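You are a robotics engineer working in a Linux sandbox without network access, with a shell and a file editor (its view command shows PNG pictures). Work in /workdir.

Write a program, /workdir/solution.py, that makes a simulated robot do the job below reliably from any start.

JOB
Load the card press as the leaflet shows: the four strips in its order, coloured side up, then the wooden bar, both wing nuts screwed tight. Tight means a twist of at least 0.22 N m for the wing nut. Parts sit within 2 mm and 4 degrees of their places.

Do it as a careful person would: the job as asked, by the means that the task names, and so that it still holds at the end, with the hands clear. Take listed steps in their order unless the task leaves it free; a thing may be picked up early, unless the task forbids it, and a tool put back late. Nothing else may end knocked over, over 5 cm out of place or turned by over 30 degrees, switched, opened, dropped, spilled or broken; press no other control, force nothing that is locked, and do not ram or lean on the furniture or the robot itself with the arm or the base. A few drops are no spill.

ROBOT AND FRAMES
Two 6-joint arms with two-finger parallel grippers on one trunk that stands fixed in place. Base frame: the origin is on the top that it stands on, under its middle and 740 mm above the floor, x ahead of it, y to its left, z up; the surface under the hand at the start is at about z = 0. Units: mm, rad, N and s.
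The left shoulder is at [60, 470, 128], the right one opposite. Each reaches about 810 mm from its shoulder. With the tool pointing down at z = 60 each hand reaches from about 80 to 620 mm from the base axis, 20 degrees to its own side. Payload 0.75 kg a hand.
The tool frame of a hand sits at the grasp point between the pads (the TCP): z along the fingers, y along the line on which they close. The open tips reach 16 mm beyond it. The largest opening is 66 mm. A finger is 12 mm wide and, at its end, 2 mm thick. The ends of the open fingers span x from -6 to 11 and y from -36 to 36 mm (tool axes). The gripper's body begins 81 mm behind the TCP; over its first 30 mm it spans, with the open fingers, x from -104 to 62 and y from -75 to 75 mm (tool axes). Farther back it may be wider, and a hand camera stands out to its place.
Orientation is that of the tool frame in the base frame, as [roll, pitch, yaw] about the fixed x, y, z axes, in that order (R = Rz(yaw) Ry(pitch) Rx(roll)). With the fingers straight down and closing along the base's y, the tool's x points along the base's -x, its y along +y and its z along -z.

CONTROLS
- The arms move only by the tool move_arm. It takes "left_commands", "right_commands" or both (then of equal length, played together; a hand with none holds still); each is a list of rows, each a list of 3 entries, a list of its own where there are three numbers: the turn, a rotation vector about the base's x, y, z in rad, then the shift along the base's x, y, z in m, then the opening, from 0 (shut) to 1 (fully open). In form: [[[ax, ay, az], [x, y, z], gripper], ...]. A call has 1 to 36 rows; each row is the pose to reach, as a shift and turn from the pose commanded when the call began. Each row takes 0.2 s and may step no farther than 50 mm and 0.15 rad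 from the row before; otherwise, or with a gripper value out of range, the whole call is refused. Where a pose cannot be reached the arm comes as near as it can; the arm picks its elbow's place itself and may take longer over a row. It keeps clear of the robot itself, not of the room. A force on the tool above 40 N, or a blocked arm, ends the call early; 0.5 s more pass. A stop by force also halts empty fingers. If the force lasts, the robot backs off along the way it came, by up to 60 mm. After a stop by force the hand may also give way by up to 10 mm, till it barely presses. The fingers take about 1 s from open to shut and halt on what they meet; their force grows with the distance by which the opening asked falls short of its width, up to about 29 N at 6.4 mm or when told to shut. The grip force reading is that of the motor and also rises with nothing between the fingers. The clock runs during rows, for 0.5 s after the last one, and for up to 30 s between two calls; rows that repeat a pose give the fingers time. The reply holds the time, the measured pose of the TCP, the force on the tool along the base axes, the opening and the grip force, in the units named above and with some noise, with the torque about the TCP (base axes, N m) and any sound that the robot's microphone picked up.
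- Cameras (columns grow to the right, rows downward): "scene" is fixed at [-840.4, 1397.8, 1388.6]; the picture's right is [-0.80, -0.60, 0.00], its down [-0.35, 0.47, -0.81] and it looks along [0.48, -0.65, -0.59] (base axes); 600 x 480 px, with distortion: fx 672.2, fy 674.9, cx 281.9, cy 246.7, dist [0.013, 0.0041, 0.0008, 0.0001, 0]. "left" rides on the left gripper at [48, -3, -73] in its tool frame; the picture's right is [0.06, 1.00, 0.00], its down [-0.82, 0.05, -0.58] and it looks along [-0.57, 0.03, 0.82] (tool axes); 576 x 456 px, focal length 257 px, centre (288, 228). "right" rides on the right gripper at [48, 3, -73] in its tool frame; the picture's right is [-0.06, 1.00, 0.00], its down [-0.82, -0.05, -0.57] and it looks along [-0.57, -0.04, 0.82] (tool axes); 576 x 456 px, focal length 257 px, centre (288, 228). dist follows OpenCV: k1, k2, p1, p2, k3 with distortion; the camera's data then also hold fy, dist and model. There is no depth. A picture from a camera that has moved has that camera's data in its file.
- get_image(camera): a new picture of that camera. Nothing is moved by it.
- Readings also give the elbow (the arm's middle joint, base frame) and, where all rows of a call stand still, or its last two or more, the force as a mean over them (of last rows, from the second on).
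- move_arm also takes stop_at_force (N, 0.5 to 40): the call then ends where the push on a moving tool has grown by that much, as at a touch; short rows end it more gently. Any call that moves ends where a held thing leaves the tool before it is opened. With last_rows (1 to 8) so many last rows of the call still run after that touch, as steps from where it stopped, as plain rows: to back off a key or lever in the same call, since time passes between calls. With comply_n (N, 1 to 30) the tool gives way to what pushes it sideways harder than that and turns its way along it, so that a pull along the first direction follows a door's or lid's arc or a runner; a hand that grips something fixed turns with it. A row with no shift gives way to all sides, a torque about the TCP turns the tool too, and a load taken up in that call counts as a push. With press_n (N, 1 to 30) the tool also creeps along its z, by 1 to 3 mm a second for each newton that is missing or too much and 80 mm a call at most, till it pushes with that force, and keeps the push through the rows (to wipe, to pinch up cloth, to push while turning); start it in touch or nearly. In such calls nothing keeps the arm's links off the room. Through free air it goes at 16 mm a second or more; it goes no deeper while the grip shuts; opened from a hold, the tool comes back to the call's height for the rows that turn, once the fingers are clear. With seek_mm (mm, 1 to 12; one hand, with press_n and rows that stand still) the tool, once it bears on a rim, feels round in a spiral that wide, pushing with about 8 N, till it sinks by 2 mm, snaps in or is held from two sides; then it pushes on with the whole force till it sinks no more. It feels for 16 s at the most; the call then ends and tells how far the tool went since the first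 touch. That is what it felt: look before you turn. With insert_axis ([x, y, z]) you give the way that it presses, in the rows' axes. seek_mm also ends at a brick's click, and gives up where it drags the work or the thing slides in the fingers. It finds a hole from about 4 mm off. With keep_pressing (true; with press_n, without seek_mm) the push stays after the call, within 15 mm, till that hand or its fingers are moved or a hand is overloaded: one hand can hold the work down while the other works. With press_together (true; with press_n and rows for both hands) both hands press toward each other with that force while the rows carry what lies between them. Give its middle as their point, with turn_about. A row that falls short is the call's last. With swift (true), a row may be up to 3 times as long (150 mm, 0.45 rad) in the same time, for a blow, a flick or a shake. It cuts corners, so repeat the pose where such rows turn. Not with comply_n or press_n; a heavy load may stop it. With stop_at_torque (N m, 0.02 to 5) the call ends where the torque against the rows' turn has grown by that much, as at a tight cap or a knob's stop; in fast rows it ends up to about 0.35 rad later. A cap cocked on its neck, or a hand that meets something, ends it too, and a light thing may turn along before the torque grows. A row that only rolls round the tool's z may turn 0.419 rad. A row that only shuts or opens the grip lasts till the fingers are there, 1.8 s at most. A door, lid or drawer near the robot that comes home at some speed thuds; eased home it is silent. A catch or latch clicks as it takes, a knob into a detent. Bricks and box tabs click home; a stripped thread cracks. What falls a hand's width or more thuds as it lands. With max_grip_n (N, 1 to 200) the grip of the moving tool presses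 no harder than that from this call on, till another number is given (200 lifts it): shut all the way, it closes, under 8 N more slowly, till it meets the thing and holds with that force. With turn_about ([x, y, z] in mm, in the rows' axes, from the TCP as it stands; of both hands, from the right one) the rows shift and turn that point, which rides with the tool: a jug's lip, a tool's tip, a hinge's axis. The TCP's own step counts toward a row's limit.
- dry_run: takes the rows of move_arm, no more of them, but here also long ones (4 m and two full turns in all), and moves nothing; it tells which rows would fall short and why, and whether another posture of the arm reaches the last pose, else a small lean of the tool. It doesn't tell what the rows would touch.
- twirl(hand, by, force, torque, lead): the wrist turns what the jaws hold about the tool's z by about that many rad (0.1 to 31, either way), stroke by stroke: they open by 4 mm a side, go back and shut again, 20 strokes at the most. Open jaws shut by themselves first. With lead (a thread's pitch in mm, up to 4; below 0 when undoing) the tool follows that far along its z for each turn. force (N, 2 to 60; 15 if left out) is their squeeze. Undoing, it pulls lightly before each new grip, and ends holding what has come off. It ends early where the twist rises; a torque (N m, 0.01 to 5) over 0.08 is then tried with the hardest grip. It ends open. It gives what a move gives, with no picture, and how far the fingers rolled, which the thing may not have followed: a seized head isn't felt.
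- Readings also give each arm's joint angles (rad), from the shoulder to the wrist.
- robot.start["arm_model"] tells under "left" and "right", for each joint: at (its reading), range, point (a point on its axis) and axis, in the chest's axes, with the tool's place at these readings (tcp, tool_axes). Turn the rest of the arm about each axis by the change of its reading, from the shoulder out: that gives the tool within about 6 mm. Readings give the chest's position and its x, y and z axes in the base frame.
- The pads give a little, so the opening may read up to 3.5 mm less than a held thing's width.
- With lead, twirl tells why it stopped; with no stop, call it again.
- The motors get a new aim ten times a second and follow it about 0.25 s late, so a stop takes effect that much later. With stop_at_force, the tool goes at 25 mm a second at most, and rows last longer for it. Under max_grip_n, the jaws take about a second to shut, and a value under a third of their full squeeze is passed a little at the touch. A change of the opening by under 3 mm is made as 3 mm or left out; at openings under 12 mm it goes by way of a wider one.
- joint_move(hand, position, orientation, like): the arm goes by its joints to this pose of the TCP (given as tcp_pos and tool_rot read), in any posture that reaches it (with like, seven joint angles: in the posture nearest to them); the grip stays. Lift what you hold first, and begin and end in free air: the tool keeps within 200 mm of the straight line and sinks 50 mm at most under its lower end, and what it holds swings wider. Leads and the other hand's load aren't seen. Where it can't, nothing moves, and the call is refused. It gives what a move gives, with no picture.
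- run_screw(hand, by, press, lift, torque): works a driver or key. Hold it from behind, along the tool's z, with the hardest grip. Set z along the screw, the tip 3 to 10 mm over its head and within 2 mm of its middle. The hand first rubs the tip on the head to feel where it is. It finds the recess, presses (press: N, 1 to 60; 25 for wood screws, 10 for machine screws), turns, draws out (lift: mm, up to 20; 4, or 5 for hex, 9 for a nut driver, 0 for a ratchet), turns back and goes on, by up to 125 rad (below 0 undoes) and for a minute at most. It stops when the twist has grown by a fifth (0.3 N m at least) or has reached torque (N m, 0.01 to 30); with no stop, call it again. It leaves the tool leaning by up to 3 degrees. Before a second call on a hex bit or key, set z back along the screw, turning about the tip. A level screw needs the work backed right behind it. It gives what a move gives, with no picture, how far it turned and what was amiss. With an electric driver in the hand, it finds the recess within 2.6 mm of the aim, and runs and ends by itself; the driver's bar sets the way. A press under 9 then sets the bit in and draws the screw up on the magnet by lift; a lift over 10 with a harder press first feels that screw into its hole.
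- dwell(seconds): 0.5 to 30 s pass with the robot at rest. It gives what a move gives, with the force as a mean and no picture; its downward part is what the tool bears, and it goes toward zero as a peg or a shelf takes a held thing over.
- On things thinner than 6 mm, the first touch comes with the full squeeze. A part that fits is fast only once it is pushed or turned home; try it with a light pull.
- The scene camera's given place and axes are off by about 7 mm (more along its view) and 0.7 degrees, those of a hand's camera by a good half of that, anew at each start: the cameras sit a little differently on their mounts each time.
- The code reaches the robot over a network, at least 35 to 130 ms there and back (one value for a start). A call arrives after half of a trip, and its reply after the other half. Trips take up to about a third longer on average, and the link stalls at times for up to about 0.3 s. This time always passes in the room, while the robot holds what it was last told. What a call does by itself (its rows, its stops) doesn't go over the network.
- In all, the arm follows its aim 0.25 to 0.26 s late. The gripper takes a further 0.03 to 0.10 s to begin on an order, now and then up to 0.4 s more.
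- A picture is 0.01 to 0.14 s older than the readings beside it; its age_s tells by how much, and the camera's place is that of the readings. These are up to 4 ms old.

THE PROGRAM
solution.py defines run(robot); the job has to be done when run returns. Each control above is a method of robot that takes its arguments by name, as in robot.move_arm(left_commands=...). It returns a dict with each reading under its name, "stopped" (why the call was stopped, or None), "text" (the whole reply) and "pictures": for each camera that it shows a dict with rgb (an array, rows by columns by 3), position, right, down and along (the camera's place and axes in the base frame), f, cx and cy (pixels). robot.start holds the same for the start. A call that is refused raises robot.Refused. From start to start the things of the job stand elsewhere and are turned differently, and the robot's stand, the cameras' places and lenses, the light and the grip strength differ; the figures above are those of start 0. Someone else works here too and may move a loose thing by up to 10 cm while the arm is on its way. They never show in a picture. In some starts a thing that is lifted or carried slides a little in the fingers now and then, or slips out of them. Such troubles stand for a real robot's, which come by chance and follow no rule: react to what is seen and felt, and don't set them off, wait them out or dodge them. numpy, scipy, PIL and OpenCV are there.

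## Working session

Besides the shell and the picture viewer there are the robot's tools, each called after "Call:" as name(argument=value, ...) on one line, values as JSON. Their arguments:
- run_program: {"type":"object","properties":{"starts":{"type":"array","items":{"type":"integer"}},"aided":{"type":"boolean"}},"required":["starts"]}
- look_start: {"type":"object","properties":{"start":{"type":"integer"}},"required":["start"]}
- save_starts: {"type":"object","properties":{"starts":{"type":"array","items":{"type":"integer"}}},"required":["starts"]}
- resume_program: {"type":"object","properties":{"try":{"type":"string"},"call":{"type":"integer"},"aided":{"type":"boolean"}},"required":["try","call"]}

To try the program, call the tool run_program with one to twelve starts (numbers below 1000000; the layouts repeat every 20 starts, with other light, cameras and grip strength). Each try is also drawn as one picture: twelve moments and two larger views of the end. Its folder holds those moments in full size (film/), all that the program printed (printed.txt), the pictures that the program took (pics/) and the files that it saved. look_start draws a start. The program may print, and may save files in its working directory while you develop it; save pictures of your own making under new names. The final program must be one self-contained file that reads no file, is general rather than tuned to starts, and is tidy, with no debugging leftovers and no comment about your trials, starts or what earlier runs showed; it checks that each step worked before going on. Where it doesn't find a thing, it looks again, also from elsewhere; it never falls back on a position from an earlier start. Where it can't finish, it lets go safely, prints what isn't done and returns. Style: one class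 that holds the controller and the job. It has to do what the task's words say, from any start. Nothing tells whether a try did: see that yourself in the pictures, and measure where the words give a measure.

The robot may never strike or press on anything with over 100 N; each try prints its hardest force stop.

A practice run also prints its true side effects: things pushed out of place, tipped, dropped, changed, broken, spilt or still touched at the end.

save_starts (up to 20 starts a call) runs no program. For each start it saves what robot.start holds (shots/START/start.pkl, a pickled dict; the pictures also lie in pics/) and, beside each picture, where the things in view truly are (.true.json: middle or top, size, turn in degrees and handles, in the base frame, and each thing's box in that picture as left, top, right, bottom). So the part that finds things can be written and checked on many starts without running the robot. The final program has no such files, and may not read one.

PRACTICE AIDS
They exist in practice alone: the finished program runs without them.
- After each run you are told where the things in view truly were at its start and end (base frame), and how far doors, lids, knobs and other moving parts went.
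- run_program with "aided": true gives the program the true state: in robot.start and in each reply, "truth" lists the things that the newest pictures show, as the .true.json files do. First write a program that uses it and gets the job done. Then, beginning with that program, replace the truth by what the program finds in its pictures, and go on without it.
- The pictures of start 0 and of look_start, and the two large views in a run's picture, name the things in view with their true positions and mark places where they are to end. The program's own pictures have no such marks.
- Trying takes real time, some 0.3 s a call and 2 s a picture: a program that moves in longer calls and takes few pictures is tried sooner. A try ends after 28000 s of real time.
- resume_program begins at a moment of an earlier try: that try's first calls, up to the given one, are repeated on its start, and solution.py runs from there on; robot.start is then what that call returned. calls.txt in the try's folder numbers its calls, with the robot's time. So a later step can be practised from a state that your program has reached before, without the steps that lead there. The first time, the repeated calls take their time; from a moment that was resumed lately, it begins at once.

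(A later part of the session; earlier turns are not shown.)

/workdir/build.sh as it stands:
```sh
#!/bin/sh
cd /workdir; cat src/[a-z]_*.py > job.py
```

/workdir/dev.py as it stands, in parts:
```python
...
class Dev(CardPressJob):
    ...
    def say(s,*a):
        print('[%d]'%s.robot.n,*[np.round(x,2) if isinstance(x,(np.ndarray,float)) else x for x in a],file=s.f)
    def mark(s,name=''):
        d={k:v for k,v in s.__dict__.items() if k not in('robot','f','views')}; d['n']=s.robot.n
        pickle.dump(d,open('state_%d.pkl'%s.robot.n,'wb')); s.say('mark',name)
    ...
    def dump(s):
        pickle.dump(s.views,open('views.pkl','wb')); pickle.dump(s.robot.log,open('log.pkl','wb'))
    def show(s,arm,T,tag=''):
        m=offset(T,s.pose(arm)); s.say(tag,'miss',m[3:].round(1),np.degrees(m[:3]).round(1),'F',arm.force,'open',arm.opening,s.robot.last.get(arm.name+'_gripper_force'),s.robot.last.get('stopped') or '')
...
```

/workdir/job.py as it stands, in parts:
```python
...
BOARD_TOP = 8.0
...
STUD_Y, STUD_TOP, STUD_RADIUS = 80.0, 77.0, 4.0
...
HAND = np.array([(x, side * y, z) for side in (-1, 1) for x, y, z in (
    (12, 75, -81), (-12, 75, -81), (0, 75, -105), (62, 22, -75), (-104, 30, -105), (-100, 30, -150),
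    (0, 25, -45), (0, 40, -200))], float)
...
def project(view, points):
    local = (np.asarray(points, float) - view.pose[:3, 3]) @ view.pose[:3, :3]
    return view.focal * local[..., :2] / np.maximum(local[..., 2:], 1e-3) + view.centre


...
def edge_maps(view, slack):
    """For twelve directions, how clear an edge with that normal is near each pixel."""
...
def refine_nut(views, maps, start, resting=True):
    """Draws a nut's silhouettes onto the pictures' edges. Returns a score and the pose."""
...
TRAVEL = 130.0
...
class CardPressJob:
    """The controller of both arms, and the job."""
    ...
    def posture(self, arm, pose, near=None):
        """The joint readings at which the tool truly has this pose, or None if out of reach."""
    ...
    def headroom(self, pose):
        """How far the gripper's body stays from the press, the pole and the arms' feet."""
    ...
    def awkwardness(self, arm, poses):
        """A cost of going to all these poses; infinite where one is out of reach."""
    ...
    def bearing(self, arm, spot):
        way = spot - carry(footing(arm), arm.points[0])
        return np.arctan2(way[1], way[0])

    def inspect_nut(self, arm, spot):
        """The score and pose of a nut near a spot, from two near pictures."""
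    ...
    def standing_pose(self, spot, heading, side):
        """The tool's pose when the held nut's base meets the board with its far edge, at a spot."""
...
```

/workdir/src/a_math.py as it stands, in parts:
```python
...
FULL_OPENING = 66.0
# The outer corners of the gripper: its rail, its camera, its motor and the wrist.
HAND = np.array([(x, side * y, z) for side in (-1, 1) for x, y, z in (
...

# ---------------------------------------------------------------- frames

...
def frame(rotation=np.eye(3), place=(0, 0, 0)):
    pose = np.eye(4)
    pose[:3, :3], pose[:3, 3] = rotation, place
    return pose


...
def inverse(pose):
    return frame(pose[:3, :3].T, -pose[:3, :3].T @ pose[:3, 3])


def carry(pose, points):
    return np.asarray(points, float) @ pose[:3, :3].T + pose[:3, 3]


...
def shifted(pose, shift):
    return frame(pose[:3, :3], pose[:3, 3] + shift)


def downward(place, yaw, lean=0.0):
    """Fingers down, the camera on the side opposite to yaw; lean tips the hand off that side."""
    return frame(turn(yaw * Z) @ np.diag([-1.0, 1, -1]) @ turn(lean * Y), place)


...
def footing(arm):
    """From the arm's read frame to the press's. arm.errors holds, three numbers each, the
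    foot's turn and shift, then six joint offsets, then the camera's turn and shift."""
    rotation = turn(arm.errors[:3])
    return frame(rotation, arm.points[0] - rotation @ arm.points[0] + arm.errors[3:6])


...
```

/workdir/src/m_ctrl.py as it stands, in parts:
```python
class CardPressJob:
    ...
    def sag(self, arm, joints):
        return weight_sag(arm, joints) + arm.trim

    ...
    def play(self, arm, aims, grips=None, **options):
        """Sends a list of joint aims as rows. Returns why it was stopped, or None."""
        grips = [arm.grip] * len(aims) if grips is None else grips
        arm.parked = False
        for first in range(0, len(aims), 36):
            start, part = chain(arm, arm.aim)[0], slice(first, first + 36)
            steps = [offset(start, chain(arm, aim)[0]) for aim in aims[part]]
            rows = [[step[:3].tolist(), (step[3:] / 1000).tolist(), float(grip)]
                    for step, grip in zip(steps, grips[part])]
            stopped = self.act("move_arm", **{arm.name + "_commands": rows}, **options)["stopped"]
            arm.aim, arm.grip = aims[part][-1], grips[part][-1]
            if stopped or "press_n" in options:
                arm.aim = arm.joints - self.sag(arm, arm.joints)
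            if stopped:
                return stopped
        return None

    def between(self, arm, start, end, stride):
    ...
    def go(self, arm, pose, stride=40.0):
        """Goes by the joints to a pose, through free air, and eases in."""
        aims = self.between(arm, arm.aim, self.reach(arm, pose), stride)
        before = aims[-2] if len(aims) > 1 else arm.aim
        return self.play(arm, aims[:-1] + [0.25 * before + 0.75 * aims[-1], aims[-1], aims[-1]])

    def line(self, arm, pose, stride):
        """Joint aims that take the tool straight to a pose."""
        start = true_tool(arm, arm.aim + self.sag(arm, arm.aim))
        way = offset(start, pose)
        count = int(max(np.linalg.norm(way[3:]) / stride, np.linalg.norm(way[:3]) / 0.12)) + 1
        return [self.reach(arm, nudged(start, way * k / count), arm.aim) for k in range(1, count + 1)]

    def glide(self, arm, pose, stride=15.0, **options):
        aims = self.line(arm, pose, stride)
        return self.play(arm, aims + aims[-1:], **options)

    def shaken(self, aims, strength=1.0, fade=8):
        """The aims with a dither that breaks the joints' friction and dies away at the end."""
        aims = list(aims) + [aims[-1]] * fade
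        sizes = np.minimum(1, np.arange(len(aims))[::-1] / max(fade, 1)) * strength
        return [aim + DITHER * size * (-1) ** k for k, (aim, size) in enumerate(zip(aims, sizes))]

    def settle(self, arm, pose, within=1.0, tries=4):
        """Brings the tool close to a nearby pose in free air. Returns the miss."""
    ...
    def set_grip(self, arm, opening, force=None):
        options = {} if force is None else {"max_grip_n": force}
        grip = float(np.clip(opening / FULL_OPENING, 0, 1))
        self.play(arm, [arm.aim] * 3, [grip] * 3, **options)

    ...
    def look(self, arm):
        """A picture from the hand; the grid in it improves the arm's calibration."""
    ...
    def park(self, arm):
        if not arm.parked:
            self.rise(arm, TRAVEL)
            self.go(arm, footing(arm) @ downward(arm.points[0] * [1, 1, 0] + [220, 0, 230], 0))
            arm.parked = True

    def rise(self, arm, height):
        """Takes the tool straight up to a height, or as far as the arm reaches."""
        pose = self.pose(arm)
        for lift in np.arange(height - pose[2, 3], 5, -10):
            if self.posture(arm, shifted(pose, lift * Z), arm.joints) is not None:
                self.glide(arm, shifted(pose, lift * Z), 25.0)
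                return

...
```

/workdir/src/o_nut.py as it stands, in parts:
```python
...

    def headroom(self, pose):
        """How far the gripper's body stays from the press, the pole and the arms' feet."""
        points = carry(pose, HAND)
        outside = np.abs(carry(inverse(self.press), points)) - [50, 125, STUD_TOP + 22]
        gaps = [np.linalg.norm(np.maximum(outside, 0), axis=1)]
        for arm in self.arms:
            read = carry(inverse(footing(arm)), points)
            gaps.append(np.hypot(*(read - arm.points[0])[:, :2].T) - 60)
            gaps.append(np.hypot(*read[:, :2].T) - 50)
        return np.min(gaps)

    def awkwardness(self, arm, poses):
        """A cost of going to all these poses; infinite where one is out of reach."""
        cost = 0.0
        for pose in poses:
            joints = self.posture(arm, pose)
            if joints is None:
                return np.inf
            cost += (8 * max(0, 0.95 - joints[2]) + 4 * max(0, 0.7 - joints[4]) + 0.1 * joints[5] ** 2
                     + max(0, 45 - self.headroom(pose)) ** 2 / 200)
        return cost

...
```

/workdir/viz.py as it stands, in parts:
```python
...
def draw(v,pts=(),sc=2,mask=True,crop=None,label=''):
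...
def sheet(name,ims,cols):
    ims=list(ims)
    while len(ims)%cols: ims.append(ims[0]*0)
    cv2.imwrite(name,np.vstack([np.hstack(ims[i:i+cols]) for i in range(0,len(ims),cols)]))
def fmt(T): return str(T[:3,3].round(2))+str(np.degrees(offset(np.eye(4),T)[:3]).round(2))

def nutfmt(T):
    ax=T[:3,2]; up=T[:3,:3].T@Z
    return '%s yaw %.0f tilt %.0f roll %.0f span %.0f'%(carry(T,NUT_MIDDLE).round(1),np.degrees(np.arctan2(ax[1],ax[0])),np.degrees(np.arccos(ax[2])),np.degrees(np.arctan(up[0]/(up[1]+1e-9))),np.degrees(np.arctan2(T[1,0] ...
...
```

View /workdir/start0/pics/000_scene.png

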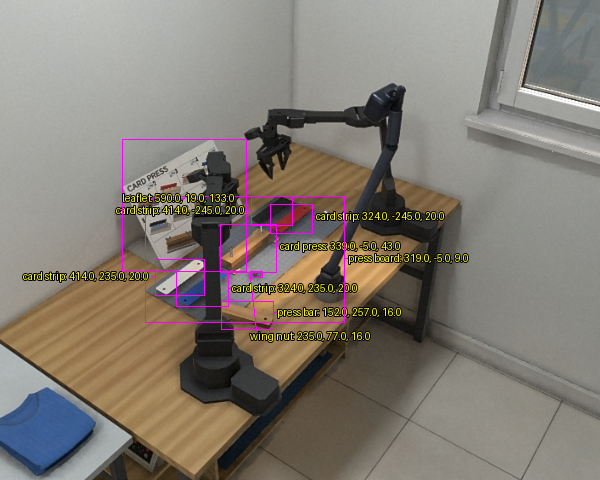

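```bash
cd /workdir; cat > t0.py <<'E'
from dev import *
import pickle
d=pickle.load(open('runs/012_start12/state_213.pkl','rb'))
j=CardPressJob.__new__(CardPressJob); j.__dict__.update(d)
a=j.right
print(carry(footing(a),a.points[0]), a.limits)
for y in (-200,-120,-60,0,40):
  for h in (30,45,60,75,90,105):
    for side in (1,-1):
      S=j.standing_pose(np.array([-120,y,0]),np.radians(h),side)
      q=j.posture(a,S)
      print(y,h,side,q,round(j.awkwardness(a,[S]),2),round(j.headroom(S)),carry(S,HAND)[:,2].min().round(1))
E
python t0.py
```

```text
[-271.15 -466.09   80.52] [[-3.05  3.05]
 [-1.82  1.22]
 [ 0.03  3.11]
 [-3.05  3.05]
 [-1.83  2.2 ]
 [-3.05  3.05]]
-200 30 1 None inf 68 13.0
-200 30 -1 [ 1.56  0.07  2.73 -1.85  0.76  1.11] 0.12 110 13.0
-200 45 1 None inf 69 13.0
-200 45 -1 [ 1.37 -0.    2.84 -2.39  0.66  1.27] 0.33 69 13.0
-200 60 1 None inf 52 13.0
-200 60 -1 None inf 52 13.0
-200 75 1 [ 0.76 -0.01  2.85  2.41  0.64 -1.35] 0.41 67 13.0
-200 75 -1 None inf 67 13.0
-200 90 1 [ 0.57  0.05  2.74  1.84  0.74 -1.18] 0.14 107 13.0
-200 90 -1 None inf 69 13.0
-200 105 1 [ 0.48  0.13  2.6   1.45  0.87 -1.08] 0.12 119 13.0
-200 105 -1 None inf 74 13.0
-120 30 1 None inf 97 13.0
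-120 30 -1 [ 1.56  0.22  2.45 -1.72  0.74  0.94] 0.09 59 13.0
-120 45 1 None inf 93 13.0
-120 45 -1 [ 1.44  0.16  2.57 -2.19  0.6   1.1 ] 0.51 83 13.0
-120 60 1 None inf 87 13.0
-120 60 -1 None inf 87 13.0
-120 75 1 None inf 80 13.0
-120 75 -1 None inf 71 13.0
-120 90 1 [ 0.86  0.16  2.55  2.09  0.61 -1.14] 0.5 73 13.0
-120 90 -1 None inf 53 13.0
-120 105 1 [ 0.75  0.23  2.43  1.63  0.75 -0.97] 0.1 44 13.0
-120 105 -1 None inf 34 13.0
-60 30 1 None inf 70 13.0
-60 30 -1 [ 1.57  0.34  2.22 -1.61  0.73  0.79] 6.01 11 13.0
-60 45 1 None inf 82 13.0
-60 45 -1 [ 1.47  0.27  2.35 -2.04  0.56  0.94] 0.74 40 13.0
-60 60 1 None inf 58 13.0
-60 60 -1 None inf 47 13.0
-60 75 1 None inf 38 13.0
-60 75 -1 None inf 26 13.0
-60 90 1 [ 1.01  0.25  2.38  2.16  0.51 -1.08] 4.65 18 13.0
-60 90 -1 None inf 8 13.0
-60 105 1 [ 0.9   0.31  2.26  1.68  0.67 -0.87] 5.31 13 13.0
-60 105 -1 None inf 0 13.0
0 30 1 None inf 58 13.0
0 30 -1 [ 1.57  0.47  1.98 -1.49  0.74  0.62] 19.3 -17 13.0
0 45 1 None inf 52 13.0
0 45 -1 [ 1.49  0.39  2.12 -1.86  0.53  0.75] 10.2 1 13.0
0 60 1 None inf 22 13.0
0 60 -1 [ 1.37  0.35  2.21 -2.45  0.37  1.07] 2.45 31 13.0
0 75 1 None inf 10 13.0
0 75 -1 None inf 25 13.0
0 90 1 [ 1.1   0.36  2.18  2.16  0.41 -0.98] 11.37 0 13.0
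0 90 -1 None inf 8 13.0
0 105 1 [ 1.    0.41  2.07  1.66  0.6  -0.74] 10.59 0 13.0
0 105 -1 None inf 0 13.0
40 30 1 None inf 24 13.0
40 30 -1 [ 1.57  0.56  1.8  -1.4   0.75  0.5 ] 6.87 8 13.0
40 45 1 None inf 52 13.0
40 45 -1 [ 1.5   0.48  1.95 -1.73  0.52  0.61] 18.93 -15 13.0
40 60 1 None inf 22 13.0
40 60 -1 [ 1.4   0.43  2.05 -2.28  0.32  0.9 ] 6.09 15 13.0
40 75 1 None inf 0 13.0
40 75 -1 None inf 25 13.0
40 90 1 [ 1.15  0.43  2.03  2.11  0.35 -0.88] 11.6 0 13.0
40 90 -1 None inf 8 13.0
40 105 1 [ 1.06  0.49  1.93  1.61  0.56 -0.62] 10.74 0 13.0
40 105 -1 None inf 0 13.0
```

```bash
cd /workdir; cat > fake.py <<'E'
from dev import *
import pickle
def fake(start):
    st=pickle.load(open('/workdir/shots/%d/start.pkl'%start,'rb'))
    import json
    tr={}
    for f in glob.glob('/workdir/shots/%d/pics/*.true.json'%start):
        t=json.load(open(f))
        for e in (t if isinstance(t,list) else t.get('things',t)): tr[(e['name'],tuple(e['centre']))]=e
    tr=list(tr.values())
    j=CardPressJob(SimpleNamespace(start=st))
    P=np.array([e['centre'] for e in tr if e['name']=='card press'][0])*[1,1,0]
    for a in j.arms: a.errors[3:6]=-P
    return j,P,tr
E
cat > t0.py <<'E'
from fake import *
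for st in (12,4,13,6,19):
  j,P,tr=fake(st); print('P',P)
  for side in (1,-1):
    a=j.right; plans=[]
    for x in (-150,-130,-110,-90):
     for y in range(-200,120,30):
      spot=np.array([x,y,0]); 
      t=min(j.awkwardness(j.left,[downward([x,y,36],yaw)]) for yaw in (-np.pi/2,-1,-2))
      if t>3: continue
      for h in range(-180,180,15):
        ah=np.array([np.cos(np.radians(h)),np.sin(np.radians(h)),0])
        if (spot-127*ah)[0]>-75: continue
        S=j.standing_pose(spot,np.radians(h),side)
        plans.append((j.awkwardness(a,[S])+t,x,y,h,t,j.posture(a,S),j.headroom(S)))
    plans.sort(key=lambda p:p[0])
    for p in plans[:2]: print(side,np.round(p[0],2),p[1:4],round(p[4],2),p[5],round(p[6]))
E
time python t0.py
```

```text
P [339.  -5.   0.]
1 2.85 (-150, -80, 0) 1.81 [ 1.68  0.47  1.95 -1.06  1.18 -2.36] 35
1 3.02 (-150, -80, 90) 1.81 [ 1.03  0.19  2.48  2.27  0.58 -1.13] 34
-1 0.55 (-150, -50, -45) 0.48 [ 1.56  0.87  1.17 -0.64  1.82  0.85] 46
-1 0.67 (-150, -50, -60) 0.48 [ 1.49  0.98  0.94 -0.53  2.01  0.94] 45
P [389.  45.   0.]
1 1.82 (-150, -80, 90) 0.47 [ 0.98  0.33  2.23  2.04  0.53 -0.91] 34
1 1.9 (-150, -110, 90) 1.34 [ 0.92  0.28  2.32  2.03  0.58 -0.96] 63
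-1 0.48 (-150, 40, 0) 0.47 [ 1.56  0.94  1.02 -0.98  1.34  0.31] 46
-1 0.51 (-150, -50, -30) 0.47 [ 1.51  0.92  1.05 -0.81  1.68  0.6 ] 66
P [339.  95.   0.]
1 0.24 (-150, -140, 105) 0.05 [ 0.98  0.31  2.25  1.78  0.67 -0.85] 63
1 0.52 (-130, -140, 105) 0.43 [ 0.93  0.34  2.21  1.7   0.69 -0.81] 63
-1 0.17 (-150, -140, -45) 0.05 [ 1.56  0.9   1.09 -0.65  1.85  0.82] 42
-1 0.5 (-130, -140, -45) 0.43 [ 1.52  0.91  1.09 -0.67  1.83  0.79] 61
P [239.  -5.   0.]
P [339. -55.   0.]
1 3.54 (-150, -20, 0) 1.01 [ 1.68  0.49  1.91 -1.05  1.19 -2.38] 25
1 7.8 (-150, -20, -75) 1.01 [ 1.42  0.99  0.92 -0.38  2.1  -2.02] 10
-1 0.47 (-150, 100, -15) 0.44 [ 1.63  0.96  0.97 -0.87  1.6   0.48] 43
-1 0.6 (-150, 10, -45) 0.48 [ 1.56  0.9   1.09 -0.65  1.85  0.82] 42
real	0m15.336s
user	0m15.483s
sys	0m0.048s
```

```bash
cd /workdir; cat > t1.py <<'E'
from fake import *
from viz import sheet
ims=[]
for st in (7,13,19,11,8,14):
    s=pickle.load(open('shots/%d/start.pkl'%st,'rb')); p=s['pictures']['scene']
    R=np.array([p['right'],p['down'],p['along']]); c=np.array(p['position'])
    def pr(P):
        l=(np.array(P,float)-c)@R.T; return l[...,:2]/l[...,2:]*[p['f'],p.get('fy',p['f'])]+[p['cx'],p['cy']]
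    im=cv2.resize(np.ascontiguousarray(p['rgb'][...,::-1]),None,fx=2,fy=2,interpolation=cv2.INTER_CUBIC)
    for z in (0,50,100,200,300):
        for a in np.linspace(0,6.28,30):
            u=pr([50*np.cos(a),50*np.sin(a),z])*2; cv2.circle(im,(int(u[0]),int(u[1])),1,(0,255,0),-1)
    u=(pr([0,0,120])*2).astype(int); im=cv2.copyMakeBorder(im,400,400,400,400,0)
    ims.append(im[u[1]+400-250:u[1]+400+250,u[0]+400-220:u[0]+400+220])
sheet('v/pole.png',ims,3)
E
python t1.py
```

```text
(no output)
```

View /workdir/v/pole.png

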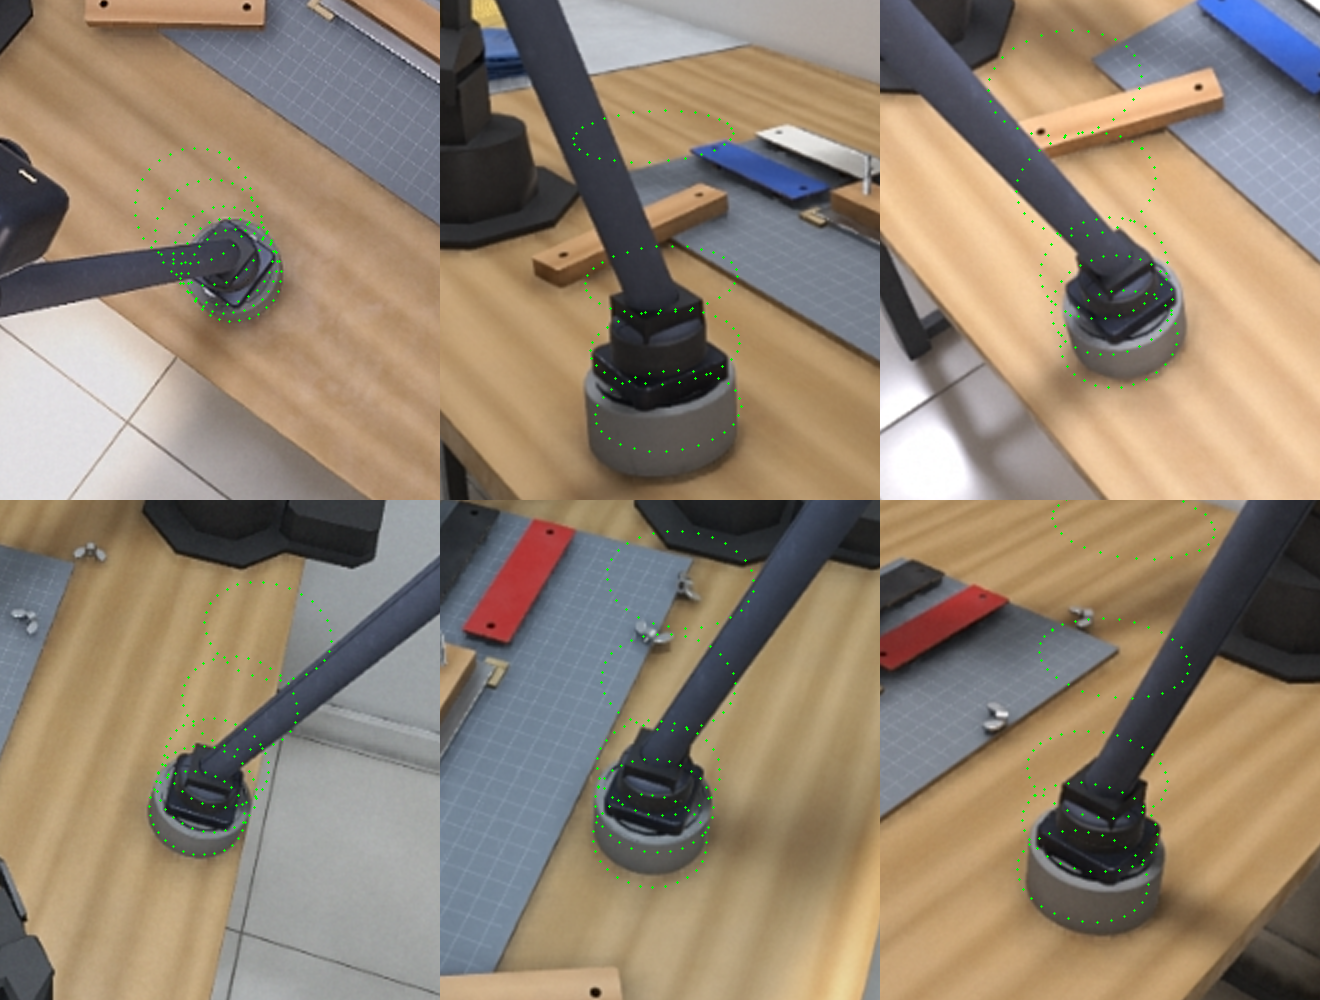

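```bash
cd /workdir; python - <<'E'
import re
p='src/a_math.py'; s=open(p).read()
a=s.index("# The outer corners of the gripper"); b=s.index("# ---------------------------------------------------------------- frames")
s=s[:a]+'''# Points on the outside of the gripper: its fingers, rail, camera, motor and the wrist.
HAND = np.array([(x, side * y, z) for side in (-1, 1) for x, y, z in (
    (0, 12, -10), (0, 25, -45), (12, 75, -81), (-12, 75, -81), (12, 45, -81), (-12, 45, -81), (0, 75, -105),
    (62, 22, -75), (62, 22, -105), (-55, 30, -90), (-104, 30, -100), (-104, 0, -100), (-100, 30, -150),
    (-50, 35, -150), (40, 30, -150), (0, 40, -200))], float)
# What stands in the gripper's way. Boxes round the press and the strips' rests, as middle and
# half size; posts round the trunk and the arms' feet, as x, y, radius and height in the base frame.
BOXES = np.array([[(0, 0, 0), (50, 125, 18)], [(0, 0, 0), (25, 108, 87)],
                  [(30, 240, 0), (70, 95, 18)], [(30, -240, 0), (70, 95, 18)]], float)
POSTS = np.array([(0, 0, 50, 60), (0, 0, 35, 120), (-25, 0, 35, 400), (60, 470, 68, 300), (60, -470, 68, 300),
                  (60, 470, 112, 12), (60, -470, 112, 12)], float)


'''+s[b:]
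open(p,'w').write(s)
p='src/o_nut.py'; s=open(p).read()
a=s.index("    def headroom"); b=s.index("    def awkwardness")
s=s[:a]+'''    def headroom(self, points):
        """How far points stay from the press, the strips' rests, the trunk and the arms' feet."""
        from_boxes = np.abs(points[:, None] - BOXES[:, 0]) - BOXES[:, 1]
        base = carry(inverse(footing(self.left)), points)[:, None]
        from_posts = np.stack([np.linalg.norm(base[..., :2] - POSTS[:, :2], axis=2) - POSTS[:, 2],
                               base[..., 2] - POSTS[:, 3]], 2)
        return min(np.linalg.norm(np.maximum(gaps, 0), axis=2).min() for gaps in (from_boxes, from_posts))

'''+s[b:]
s=s.replace("max(0, 45 - self.headroom(pose)) ** 2 / 200)","max(0, 28 - self.headroom(carry(pose, HAND))) ** 2 / 60)")
open(p,'w').write(s)
E
./build.sh
cat > t0.py <<'E'
from fake import *
for st in (12,4,13,6,19):
  j,P,tr=fake(st); print('P',P)
  for side in (1,-1):
    a=j.right; plans=[]
    for x in (-145,-125,-105,-85):
     for y in range(-200,120,30):
      spot=np.array([x,y,0]); 
      t=min(j.awkwardness(j.left,[downward([x,y,36],yaw)]) for yaw in (-np.pi/2,-1,-2,0,-3))
      if t>3: continue
      for h in range(-180,180,15):
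        S=j.standing_pose(spot,np.radians(h),side)
        if j.headroom(carry(S,HAND))<15: continue
        plans.append((j.awkwardness(a,[S])+t,x,y,h,t,j.posture(a,S),j.headroom(carry(S,HAND))))
    plans.sort(key=lambda p:p[0])
    for p in plans[:2]: print(side,np.round(p[0],2),p[1:4],round(p[4],2),p[5],round(p[6]))
E
time python t0.py
```

```text
P [339.  -5.   0.]
1 0.59 (-105, -50, -45) 0.02 [ 1.47  0.87  1.15 -0.69  1.78 -2.36] 27
1 0.59 (-125, -50, -30) 0.01 [ 1.56  0.75  1.39 -0.78  1.58 -2.39] 27
-1 0.01 (-85, 100, 15) 0.0 [ 1.52  0.82  1.26 -1.1   1.04  0.27] 45
-1 0.01 (-85, 100, 30) 0.0 [ 1.48  0.7   1.5  -1.27  0.76  0.29] 50
P [389.  45.   0.]
1 0.08 (-125, -80, 105) 0.0 [ 0.83  0.43  2.04  1.52  0.75 -0.68] 27
1 0.08 (-145, -80, 105) 0.0 [ 0.87  0.4   2.09  1.58  0.73 -0.72] 27
-1 0.0 (-105, 100, 30) 0.0 [ 1.43  0.86  1.17 -1.13  0.78  0.05] 68
-1 0.0 (-85, 100, 30) 0.0 [ 1.39  0.87  1.15 -1.12  0.76  0.02] 50
P [339.  95.   0.]
1 0.06 (-145, -140, 120) 0.01 [ 0.9   0.4   2.09  1.41  0.87 -0.73] 35
1 0.07 (-125, -140, 105) 0.01 [ 0.92  0.34  2.2   1.68  0.7  -0.8 ] 37
-1 0.0 (-85, 70, 30) 0.0 [ 1.49  0.93  1.05 -1.07  0.86  0.01] 50
-1 0.0 (-105, 70, 30) 0.0 [ 1.52  0.92  1.06 -1.08  0.88  0.04] 59
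P [239.  -5.   0.]
1 0.72 (-145, -80, 105) 0.24 [ 1.23  0.16  2.54  2.23  0.62 -1.14] 27
1 0.75 (-125, -80, 105) 0.36 [ 1.15  0.17  2.52  2.12  0.64 -1.09] 27
-1 0.32 (-145, -80, 45) 0.24 [ 1.89  0.25  2.38 -1.61  0.81  0.92] 28
-1 0.44 (-125, -80, 45) 0.36 [ 1.82  0.23  2.4  -1.68  0.78  0.93] 29
P [339. -55.   0.]
1 0.59 (-85, 10, -45) 0.0 [ 1.44  0.92  1.06 -0.72  1.79 -2.42] 42
1 0.6 (-105, 10, -30) 0.01 [ 1.52  0.78  1.33 -0.8   1.58 -2.44] 39
-1 0.02 (-85, 100, -15) 0.0 [ 1.52  0.96  0.98 -0.91  1.52  0.42] 51
-1 0.02 (-85, 100, 0) 0.0 [ 1.53  0.8   1.3  -1.03  1.24  0.42] 40
real	0m27.803s
user	0m27.957s
sys	0m0.048s
```

```bash
cd /workdir; python - <<'E'
p='src/m_ctrl.py'; s=open(p).read()
s=s.replace('''            if stopped or "press_n" in options:
                arm.aim = arm.joints - self.sag(arm, arm.joints)
            if stopped:
                return stopped
''','''            if stopped:
                arm.aim = arm.joints
                return stopped
''')
open(p,'w').write(s)
E
./build.sh
cat > solution.py <<'E'
import sys; sys.path.insert(0,'/workdir')
from dev import *
from viz import nutfmt
def run(robot):
    j=Dev(robot,'/workdir/runs/012_start12/state_213.pkl')
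    try:
        L,a=j.left,j.right
        tr=lambda:j.say([(t['centre'],t['yaw'],t['tilt'],t['foot_top_z']) for t in j.robot.truth if t['name']=='wing nut'])
        h=np.radians(105); S=j.standing_pose(np.array([-125,-110,0]),h,1)
        j.go(a,shifted(S,50*Z)); j.look(a); tr()
        j.go(L,downward([-140,40,110],-np.pi/2,-0.3)); j.look(L); tr()
        j.settle(a,shifted(S,8*Z),1.5,2); j.mark()
        j.play(a,j.shaken(j.line(a,shifted(S,-1*Z),1.0),fade=8)); j.show(a,S,'down'); j.look(a); j.look(L); tr(); j.mark()
        j.set_grip(a,16,200); j.show(a,S,'open'); j.look(a); j.look(L); tr()
        ahead=np.array([np.cos(h),np.sin(h),0])
        j.glide(a,shifted(S,-22*ahead+3*Z),2); j.show(a,S,'back'); j.look(a); j.look(L); tr()
        j.rise(a,90); j.look(a); tr(); j.park(L); j.mark()
    finally: j.dump()
E
```

```text
(no output)
```

Call:
resume_program(try="012_start12", call=213, aided=true)

```text
start 12: the program ran to its end; ended at 474 s after 19 calls; force stops 0; side effects: none; picture: runs/013_start12/film.png
truly, at the start (base frame, mm): card strip middle [324.0, -245.0, 20.0], turned -90.0 degrees; card strip middle [414.0, 235.0, 20.0], turned -90.0 degrees; card strip middle [324.0, 235.0, 20.0], turned -90.0 degrees; card strip middle [414.0, -245.0, 20.0], turned -90.0 degrees; press bar middle [158.0, 207.0, 16.0], turned 29.0 degrees; wing nut middle [196.0, -138.0, 16.0], turned -71.0 degrees; wing nut middle [249.0, -331.0, 16.0], turned 150.0 degrees; card press middle [339.0, -5.0, 43.0], turned -90.0 degrees; press board middle [319.0, -5.0, 9.0], turned -90.0 degrees; leaflet middle [589.0, -17.0, 133.0], turned -91.0 degrees
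truly, at the end (base frame, mm): card strip middle [339.0, -5.0, 37.0], turned -90.0 degrees; card strip middle [339.0, -4.0, 40.0], turned -90.0 degrees; card strip middle [340.0, -4.0, 43.0], turned -90.0 degrees; card strip middle [339.0, -4.0, 46.0], turned -90.0 degrees; press bar middle [339.0, -4.0, 57.0], turned 90.0 degrees; wing nut middle [213.0, -118.0, 18.0], turned -170.0 degrees; wing nut middle [251.0, -332.0, 16.0], turned 150.0 degrees; press board middle [319.0, -5.0, 9.0], turned -90.0 degrees; card press middle [339.0, -5.0, 43.0], turned -90.0 degrees; leaflet middle [589.0, -17.0, 133.0], turned -91.0 degrees
```

```bash
cd /workdir; cat runs/013_start12/dev.txt; cat > vv.py <<'E'
import sys
from viz import *
V=pickle.load(open('runs/%s/views.pkl'%sys.argv[1],'rb'))
sel=[int(a) for a in sys.argv[3].split(',')] if len(sys.argv)>3 else None
w=int(sys.argv[2]) if len(sys.argv)>2 else 200
ims=[]
for v in V:
    if sel and v.n not in sel: continue
    T=[t for t in (v.truth or []) if t['name']=='wing nut']; P=[t for t in (v.truth or []) if t['name']=='card press']
    c=project(v,carry(v.tool,[0,0,16]))
    ims.append(draw(v,[],400/w,False,(c[0]-w/2,c[1]-w*0.6,w,w),'%d %s'%(v.n,v.arm)))
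sheet('v/vv.png',ims,4)
E
python vv.py 013_start12 300
```

```text
[215] [([216.0, -112.0, 70.0], -166.0, 37, [57.0, 83.0]), ([251.0, -332.0, 16.0], 150.0, 90, [2.0, 29.0])]
[217] [([215.0, -112.0, 70.0], -166.0, 37, [57.0, 83.0]), ([251.0, -332.0, 16.0], 150.0, 90, [2.0, 29.0])]
[219]   settle 2 [-1.3  0.7  0.4] [0.3 0.2 0.2]
[219] mark 
[220] down miss [1.2 0.1 0.3] [-0.  -0.4 -0.4] F [ 0.7 -0.2 -0.1] open 8.8 23.1 
[222] [([211.0, -110.0, 22.0], -166.0, 36, [8.0, 35.0]), ([251.0, -332.0, 16.0], 150.0, 90, [2.0, 29.0])]
[222] mark 
[223] open miss [1.  0.6 1.2] [ 0.2 -0.3 -0.3] F [ 0.4 -0.3  0.5] open 15.7 0.0 
[225] [([211.0, -112.0, 21.0], -167.0, 30, [6.0, 35.0]), ([251.0, -332.0, 16.0], 150.0, 90, [2.0, 29.0])]
[226] back miss [  5.9 -18.2   1.8] [-0.1 -0.3  0.1] F [ 0.9  1.4 -2.3] open 15.7 0.1 
[228] [([213.0, -118.0, 18.0], -170.0, 0, [8.0, 28.0]), ([251.0, -332.0, 16.0], 150.0, 90, [2.0, 29.0])]
[230] [([213.0, -118.0, 18.0], -170.0, 0, [8.0, 28.0]), ([251.0, -332.0, 16.0], 150.0, 90, [2.0, 29.0])]
[232] mark 
```

View /workdir/v/vv.png

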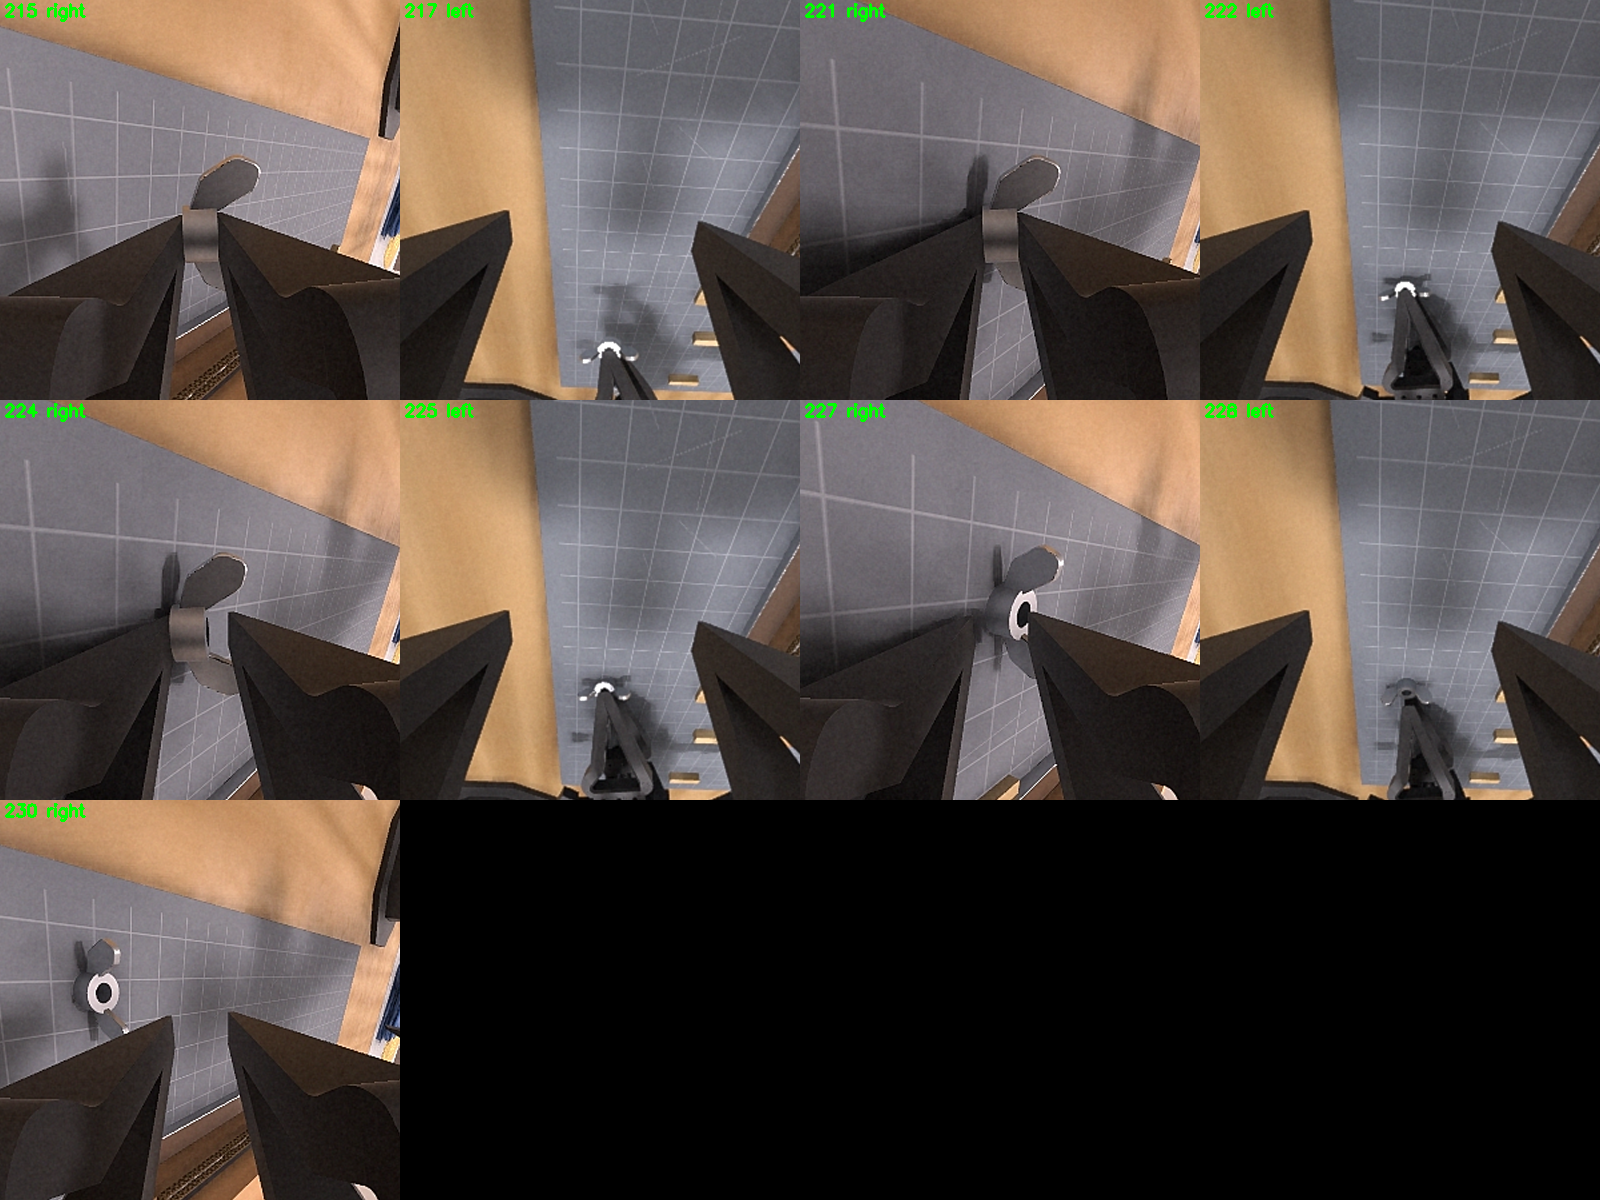

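```bash
cd /workdir; cat > solution.py <<'E'
import sys; sys.path.insert(0,'/workdir')
from dev import *
from viz import nutfmt
def run(robot):
    j=Dev(robot,'/workdir/runs/013_start12/state_232.pkl')
    try:
        L,a=j.left,j.right
        tr=lambda:j.say([(t['centre'],t['yaw'],t['tilt'],t['foot_top_z']) for t in j.robot.truth if t['name']=='wing nut'][:1])
        sc,N=j.inspect_nut(a,np.array([-125,-112,16.])); j.say(sc,nutfmt(N)); tr()
        span=np.arctan2(N[1,0],N[0,0])
        G=min([downward(N[:3,3]*[1,1,0]+(BOARD_TOP+22)*Z,span+s*np.pi/2) for s in (1,-1)],key=lambda G:j.awkwardness(a,[G]))
        j.go(a,shifted(G,40*Z)); j.set_grip(a,54); j.settle(a,shifted(G,18*Z),1.0,3); v=j.look(a)
        j.settle(a,G,0.8,4); v=j.look(a); tr()
        j.set_grip(a,0,200); j.show(a,G,'grip'); v=j.look(a); tr()
        sc,N2=refine_nut([v],[edge_maps(v,0)],N); j.say(sc,nutfmt(N2),fmt(inverse(v.tool)@N2))
        j.rise(a,TRAVEL); v2=j.look(a); tr()
        sc,N3=refine_nut([v2],[edge_maps(v2,0)],v2.tool@inverse(v.tool)@N2,False); j.say(sc,nutfmt(N3),fmt(inverse(v2.tool)@N3))
        j.ingrip=inverse(v2.tool)@N3
        j.mark()
        stud=carry(j.press,[0,-80,STUD_TOP])
        for yaw in np.radians(np.arange(-180,180,30)):
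            j.say(np.degrees(yaw),j.posture(a,downward(stud+22*Z,yaw)))
        T=downward(stud+22*Z,j.bearing(a,stud)+np.pi/2)
        off=carry(T,j.ingrip[:3,3])-stud; T=shifted(T,-off)
        j.go(a,shifted(T,25*Z)); j.look(a); tr()
        j.go(L,downward([-10,30,125],-np.pi/2,-0.3)); j.look(L); tr()
        j.settle(a,shifted(T,4*Z),0.7,4); j.look(a); j.look(L); tr(); j.T=T; j.mark()
        j.play(a,j.shaken(j.line(a,shifted(T,-5*Z),0.7),fade=6)); j.show(a,T,'down'); j.look(a); j.look(L); tr(); j.mark()
    finally: j.dump()
E
```

```text
(no output)
```

Call:
resume_program(try="013_start12", call=232, aided=true)

```text
start 12: the program ran to its end; ended at 524 s after 35 calls; force stops 0; side effects: press nut0 is still touched; picture: runs/014_start12/film.png
truly, at the start (base frame, mm): card strip middle [324.0, -245.0, 20.0], turned -90.0 degrees; card strip middle [414.0, 235.0, 20.0], turned -90.0 degrees; card strip middle [324.0, 235.0, 20.0], turned -90.0 degrees; card strip middle [414.0, -245.0, 20.0], turned -90.0 degrees; press bar middle [158.0, 207.0, 16.0], turned 29.0 degrees; wing nut middle [196.0, -138.0, 16.0], turned -71.0 degrees; wing nut middle [249.0, -331.0, 16.0], turned 150.0 degrees; card press middle [339.0, -5.0, 43.0], turned -90.0 degrees; press board middle [319.0, -5.0, 9.0], turned -90.0 degrees; leaflet middle [589.0, -17.0, 133.0], turned -91.0 degrees
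truly, at the end (base frame, mm): card strip middle [339.0, -5.0, 37.0], turned -90.0 degrees; card strip middle [339.0, -4.0, 40.0], turned -90.0 degrees; card strip middle [340.0, -4.0, 43.0], turned -90.0 degrees; card strip middle [339.0, -4.0, 46.0], turned -90.0 degrees; press bar middle [339.0, -4.0, 57.0], turned 90.0 degrees; wing nut middle [339.0, -84.0, 113.0], turned -125.0 degrees; wing nut middle [251.0, -332.0, 16.0], turned 150.0 degrees; card press middle [339.0, -5.0, 43.0], turned -90.0 degrees; press board middle [319.0, -5.0, 9.0], turned -90.0 degrees; leaflet middle [589.0, -17.0, 133.0], turned -91.0 degrees
```

```bash
cd /workdir; cat runs/014_start12/dev.txt; python vv.py 014_start12 300
```

```text
[238] 0.4295285 [-126.4 -112.6   18. ] yaw -73 tilt 0 roll -7 span -170
[238] [([213.0, -118.0, 18.0], -170.0, 0, [8.0, 28.0])]
[243]   settle 3 [0.7 1.3 2.4] [ 0.6 -0.4 -0. ]
[248]   settle 4 [ 1.1 -0.8  1.4] [ 0.1 -0.1  0.3]
[249] [([213.0, -118.0, 18.0], -170.0, 0, [8.0, 28.0])]
[250] grip miss [-0.1  0.7 -1.2] [-0.1 -0.1 -0.2] F [ 0.1  0.5 -0.2] open 39.5 33.1 
[251] [([213.0, -118.0, 18.0], -170.0, 0, [8.0, 28.0])]
[251] 0.6109832 [-126.2 -112.7   18.1] yaw 120 tilt 1 roll -20 span -170 [ 0.7  0.  20.6][-126.8 -126.8    0.7]
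[253] [([212.0, -120.0, 113.0], -170.0, 1, [102.0, 123.0])]
[253] 0.4783561 [-127.  -115.5  113. ] yaw 106 tilt 1 roll -7 span -170 [ 0.9  0.  20.3][-126.1 -127.5   -0.1]
[253] mark 
[253] -180.0 [ 0.97  0.44  1.39 -0.02  1.27 -2.2 ]
[253] -150.0 [ 0.97  0.44  1.39 -0.02  1.27 -2.73]
[253] -120.0 None
[253] -90.0 [ 0.97  0.44  1.39 -0.02  1.27  2.51]
[253] -60.0 [ 0.97  0.44  1.39 -0.02  1.27  1.99]
[253] -30.0 [ 0.97  0.44  1.39 -0.02  1.27  1.46]
[253] 0.0 [ 0.97  0.44  1.39 -0.02  1.27  0.94]
[253] 30.0 [ 0.97  0.44  1.39 -0.02  1.27  0.42]
[253] 60.0 [ 0.97  0.44  1.39 -0.02  1.27 -0.11]
[253] 90.0 [ 0.97  0.44  1.39 -0.02  1.27 -0.63]
[253] 120.0 [ 0.97  0.44  1.39 -0.02  1.27 -1.15]
[253] 150.0 [ 0.97  0.44  1.39 -0.02  1.27 -1.68]
[255] [([338.0, -85.0, 114.0], -125.0, 0, [103.0, 124.0])]
[257] [([339.0, -84.0, 114.0], -125.0, 1, [104.0, 124.0])]
[261]   settle 4 [  0.3  -0.5 -22. ] [-0.2  0.1  0.2]
[263] [([339.0, -84.0, 113.0], -125.0, 0, [102.0, 123.0])]
[263] mark 
[265] down miss [-0.1  0.6 26.1] [ 0.2 -0.1 -0.2] F [-1.8 -2.2  0.4] open 39.5 33.1 
[267] [([339.0, -84.0, 113.0], -125.0, 0, [103.0, 123.0])]
[267] mark 
```

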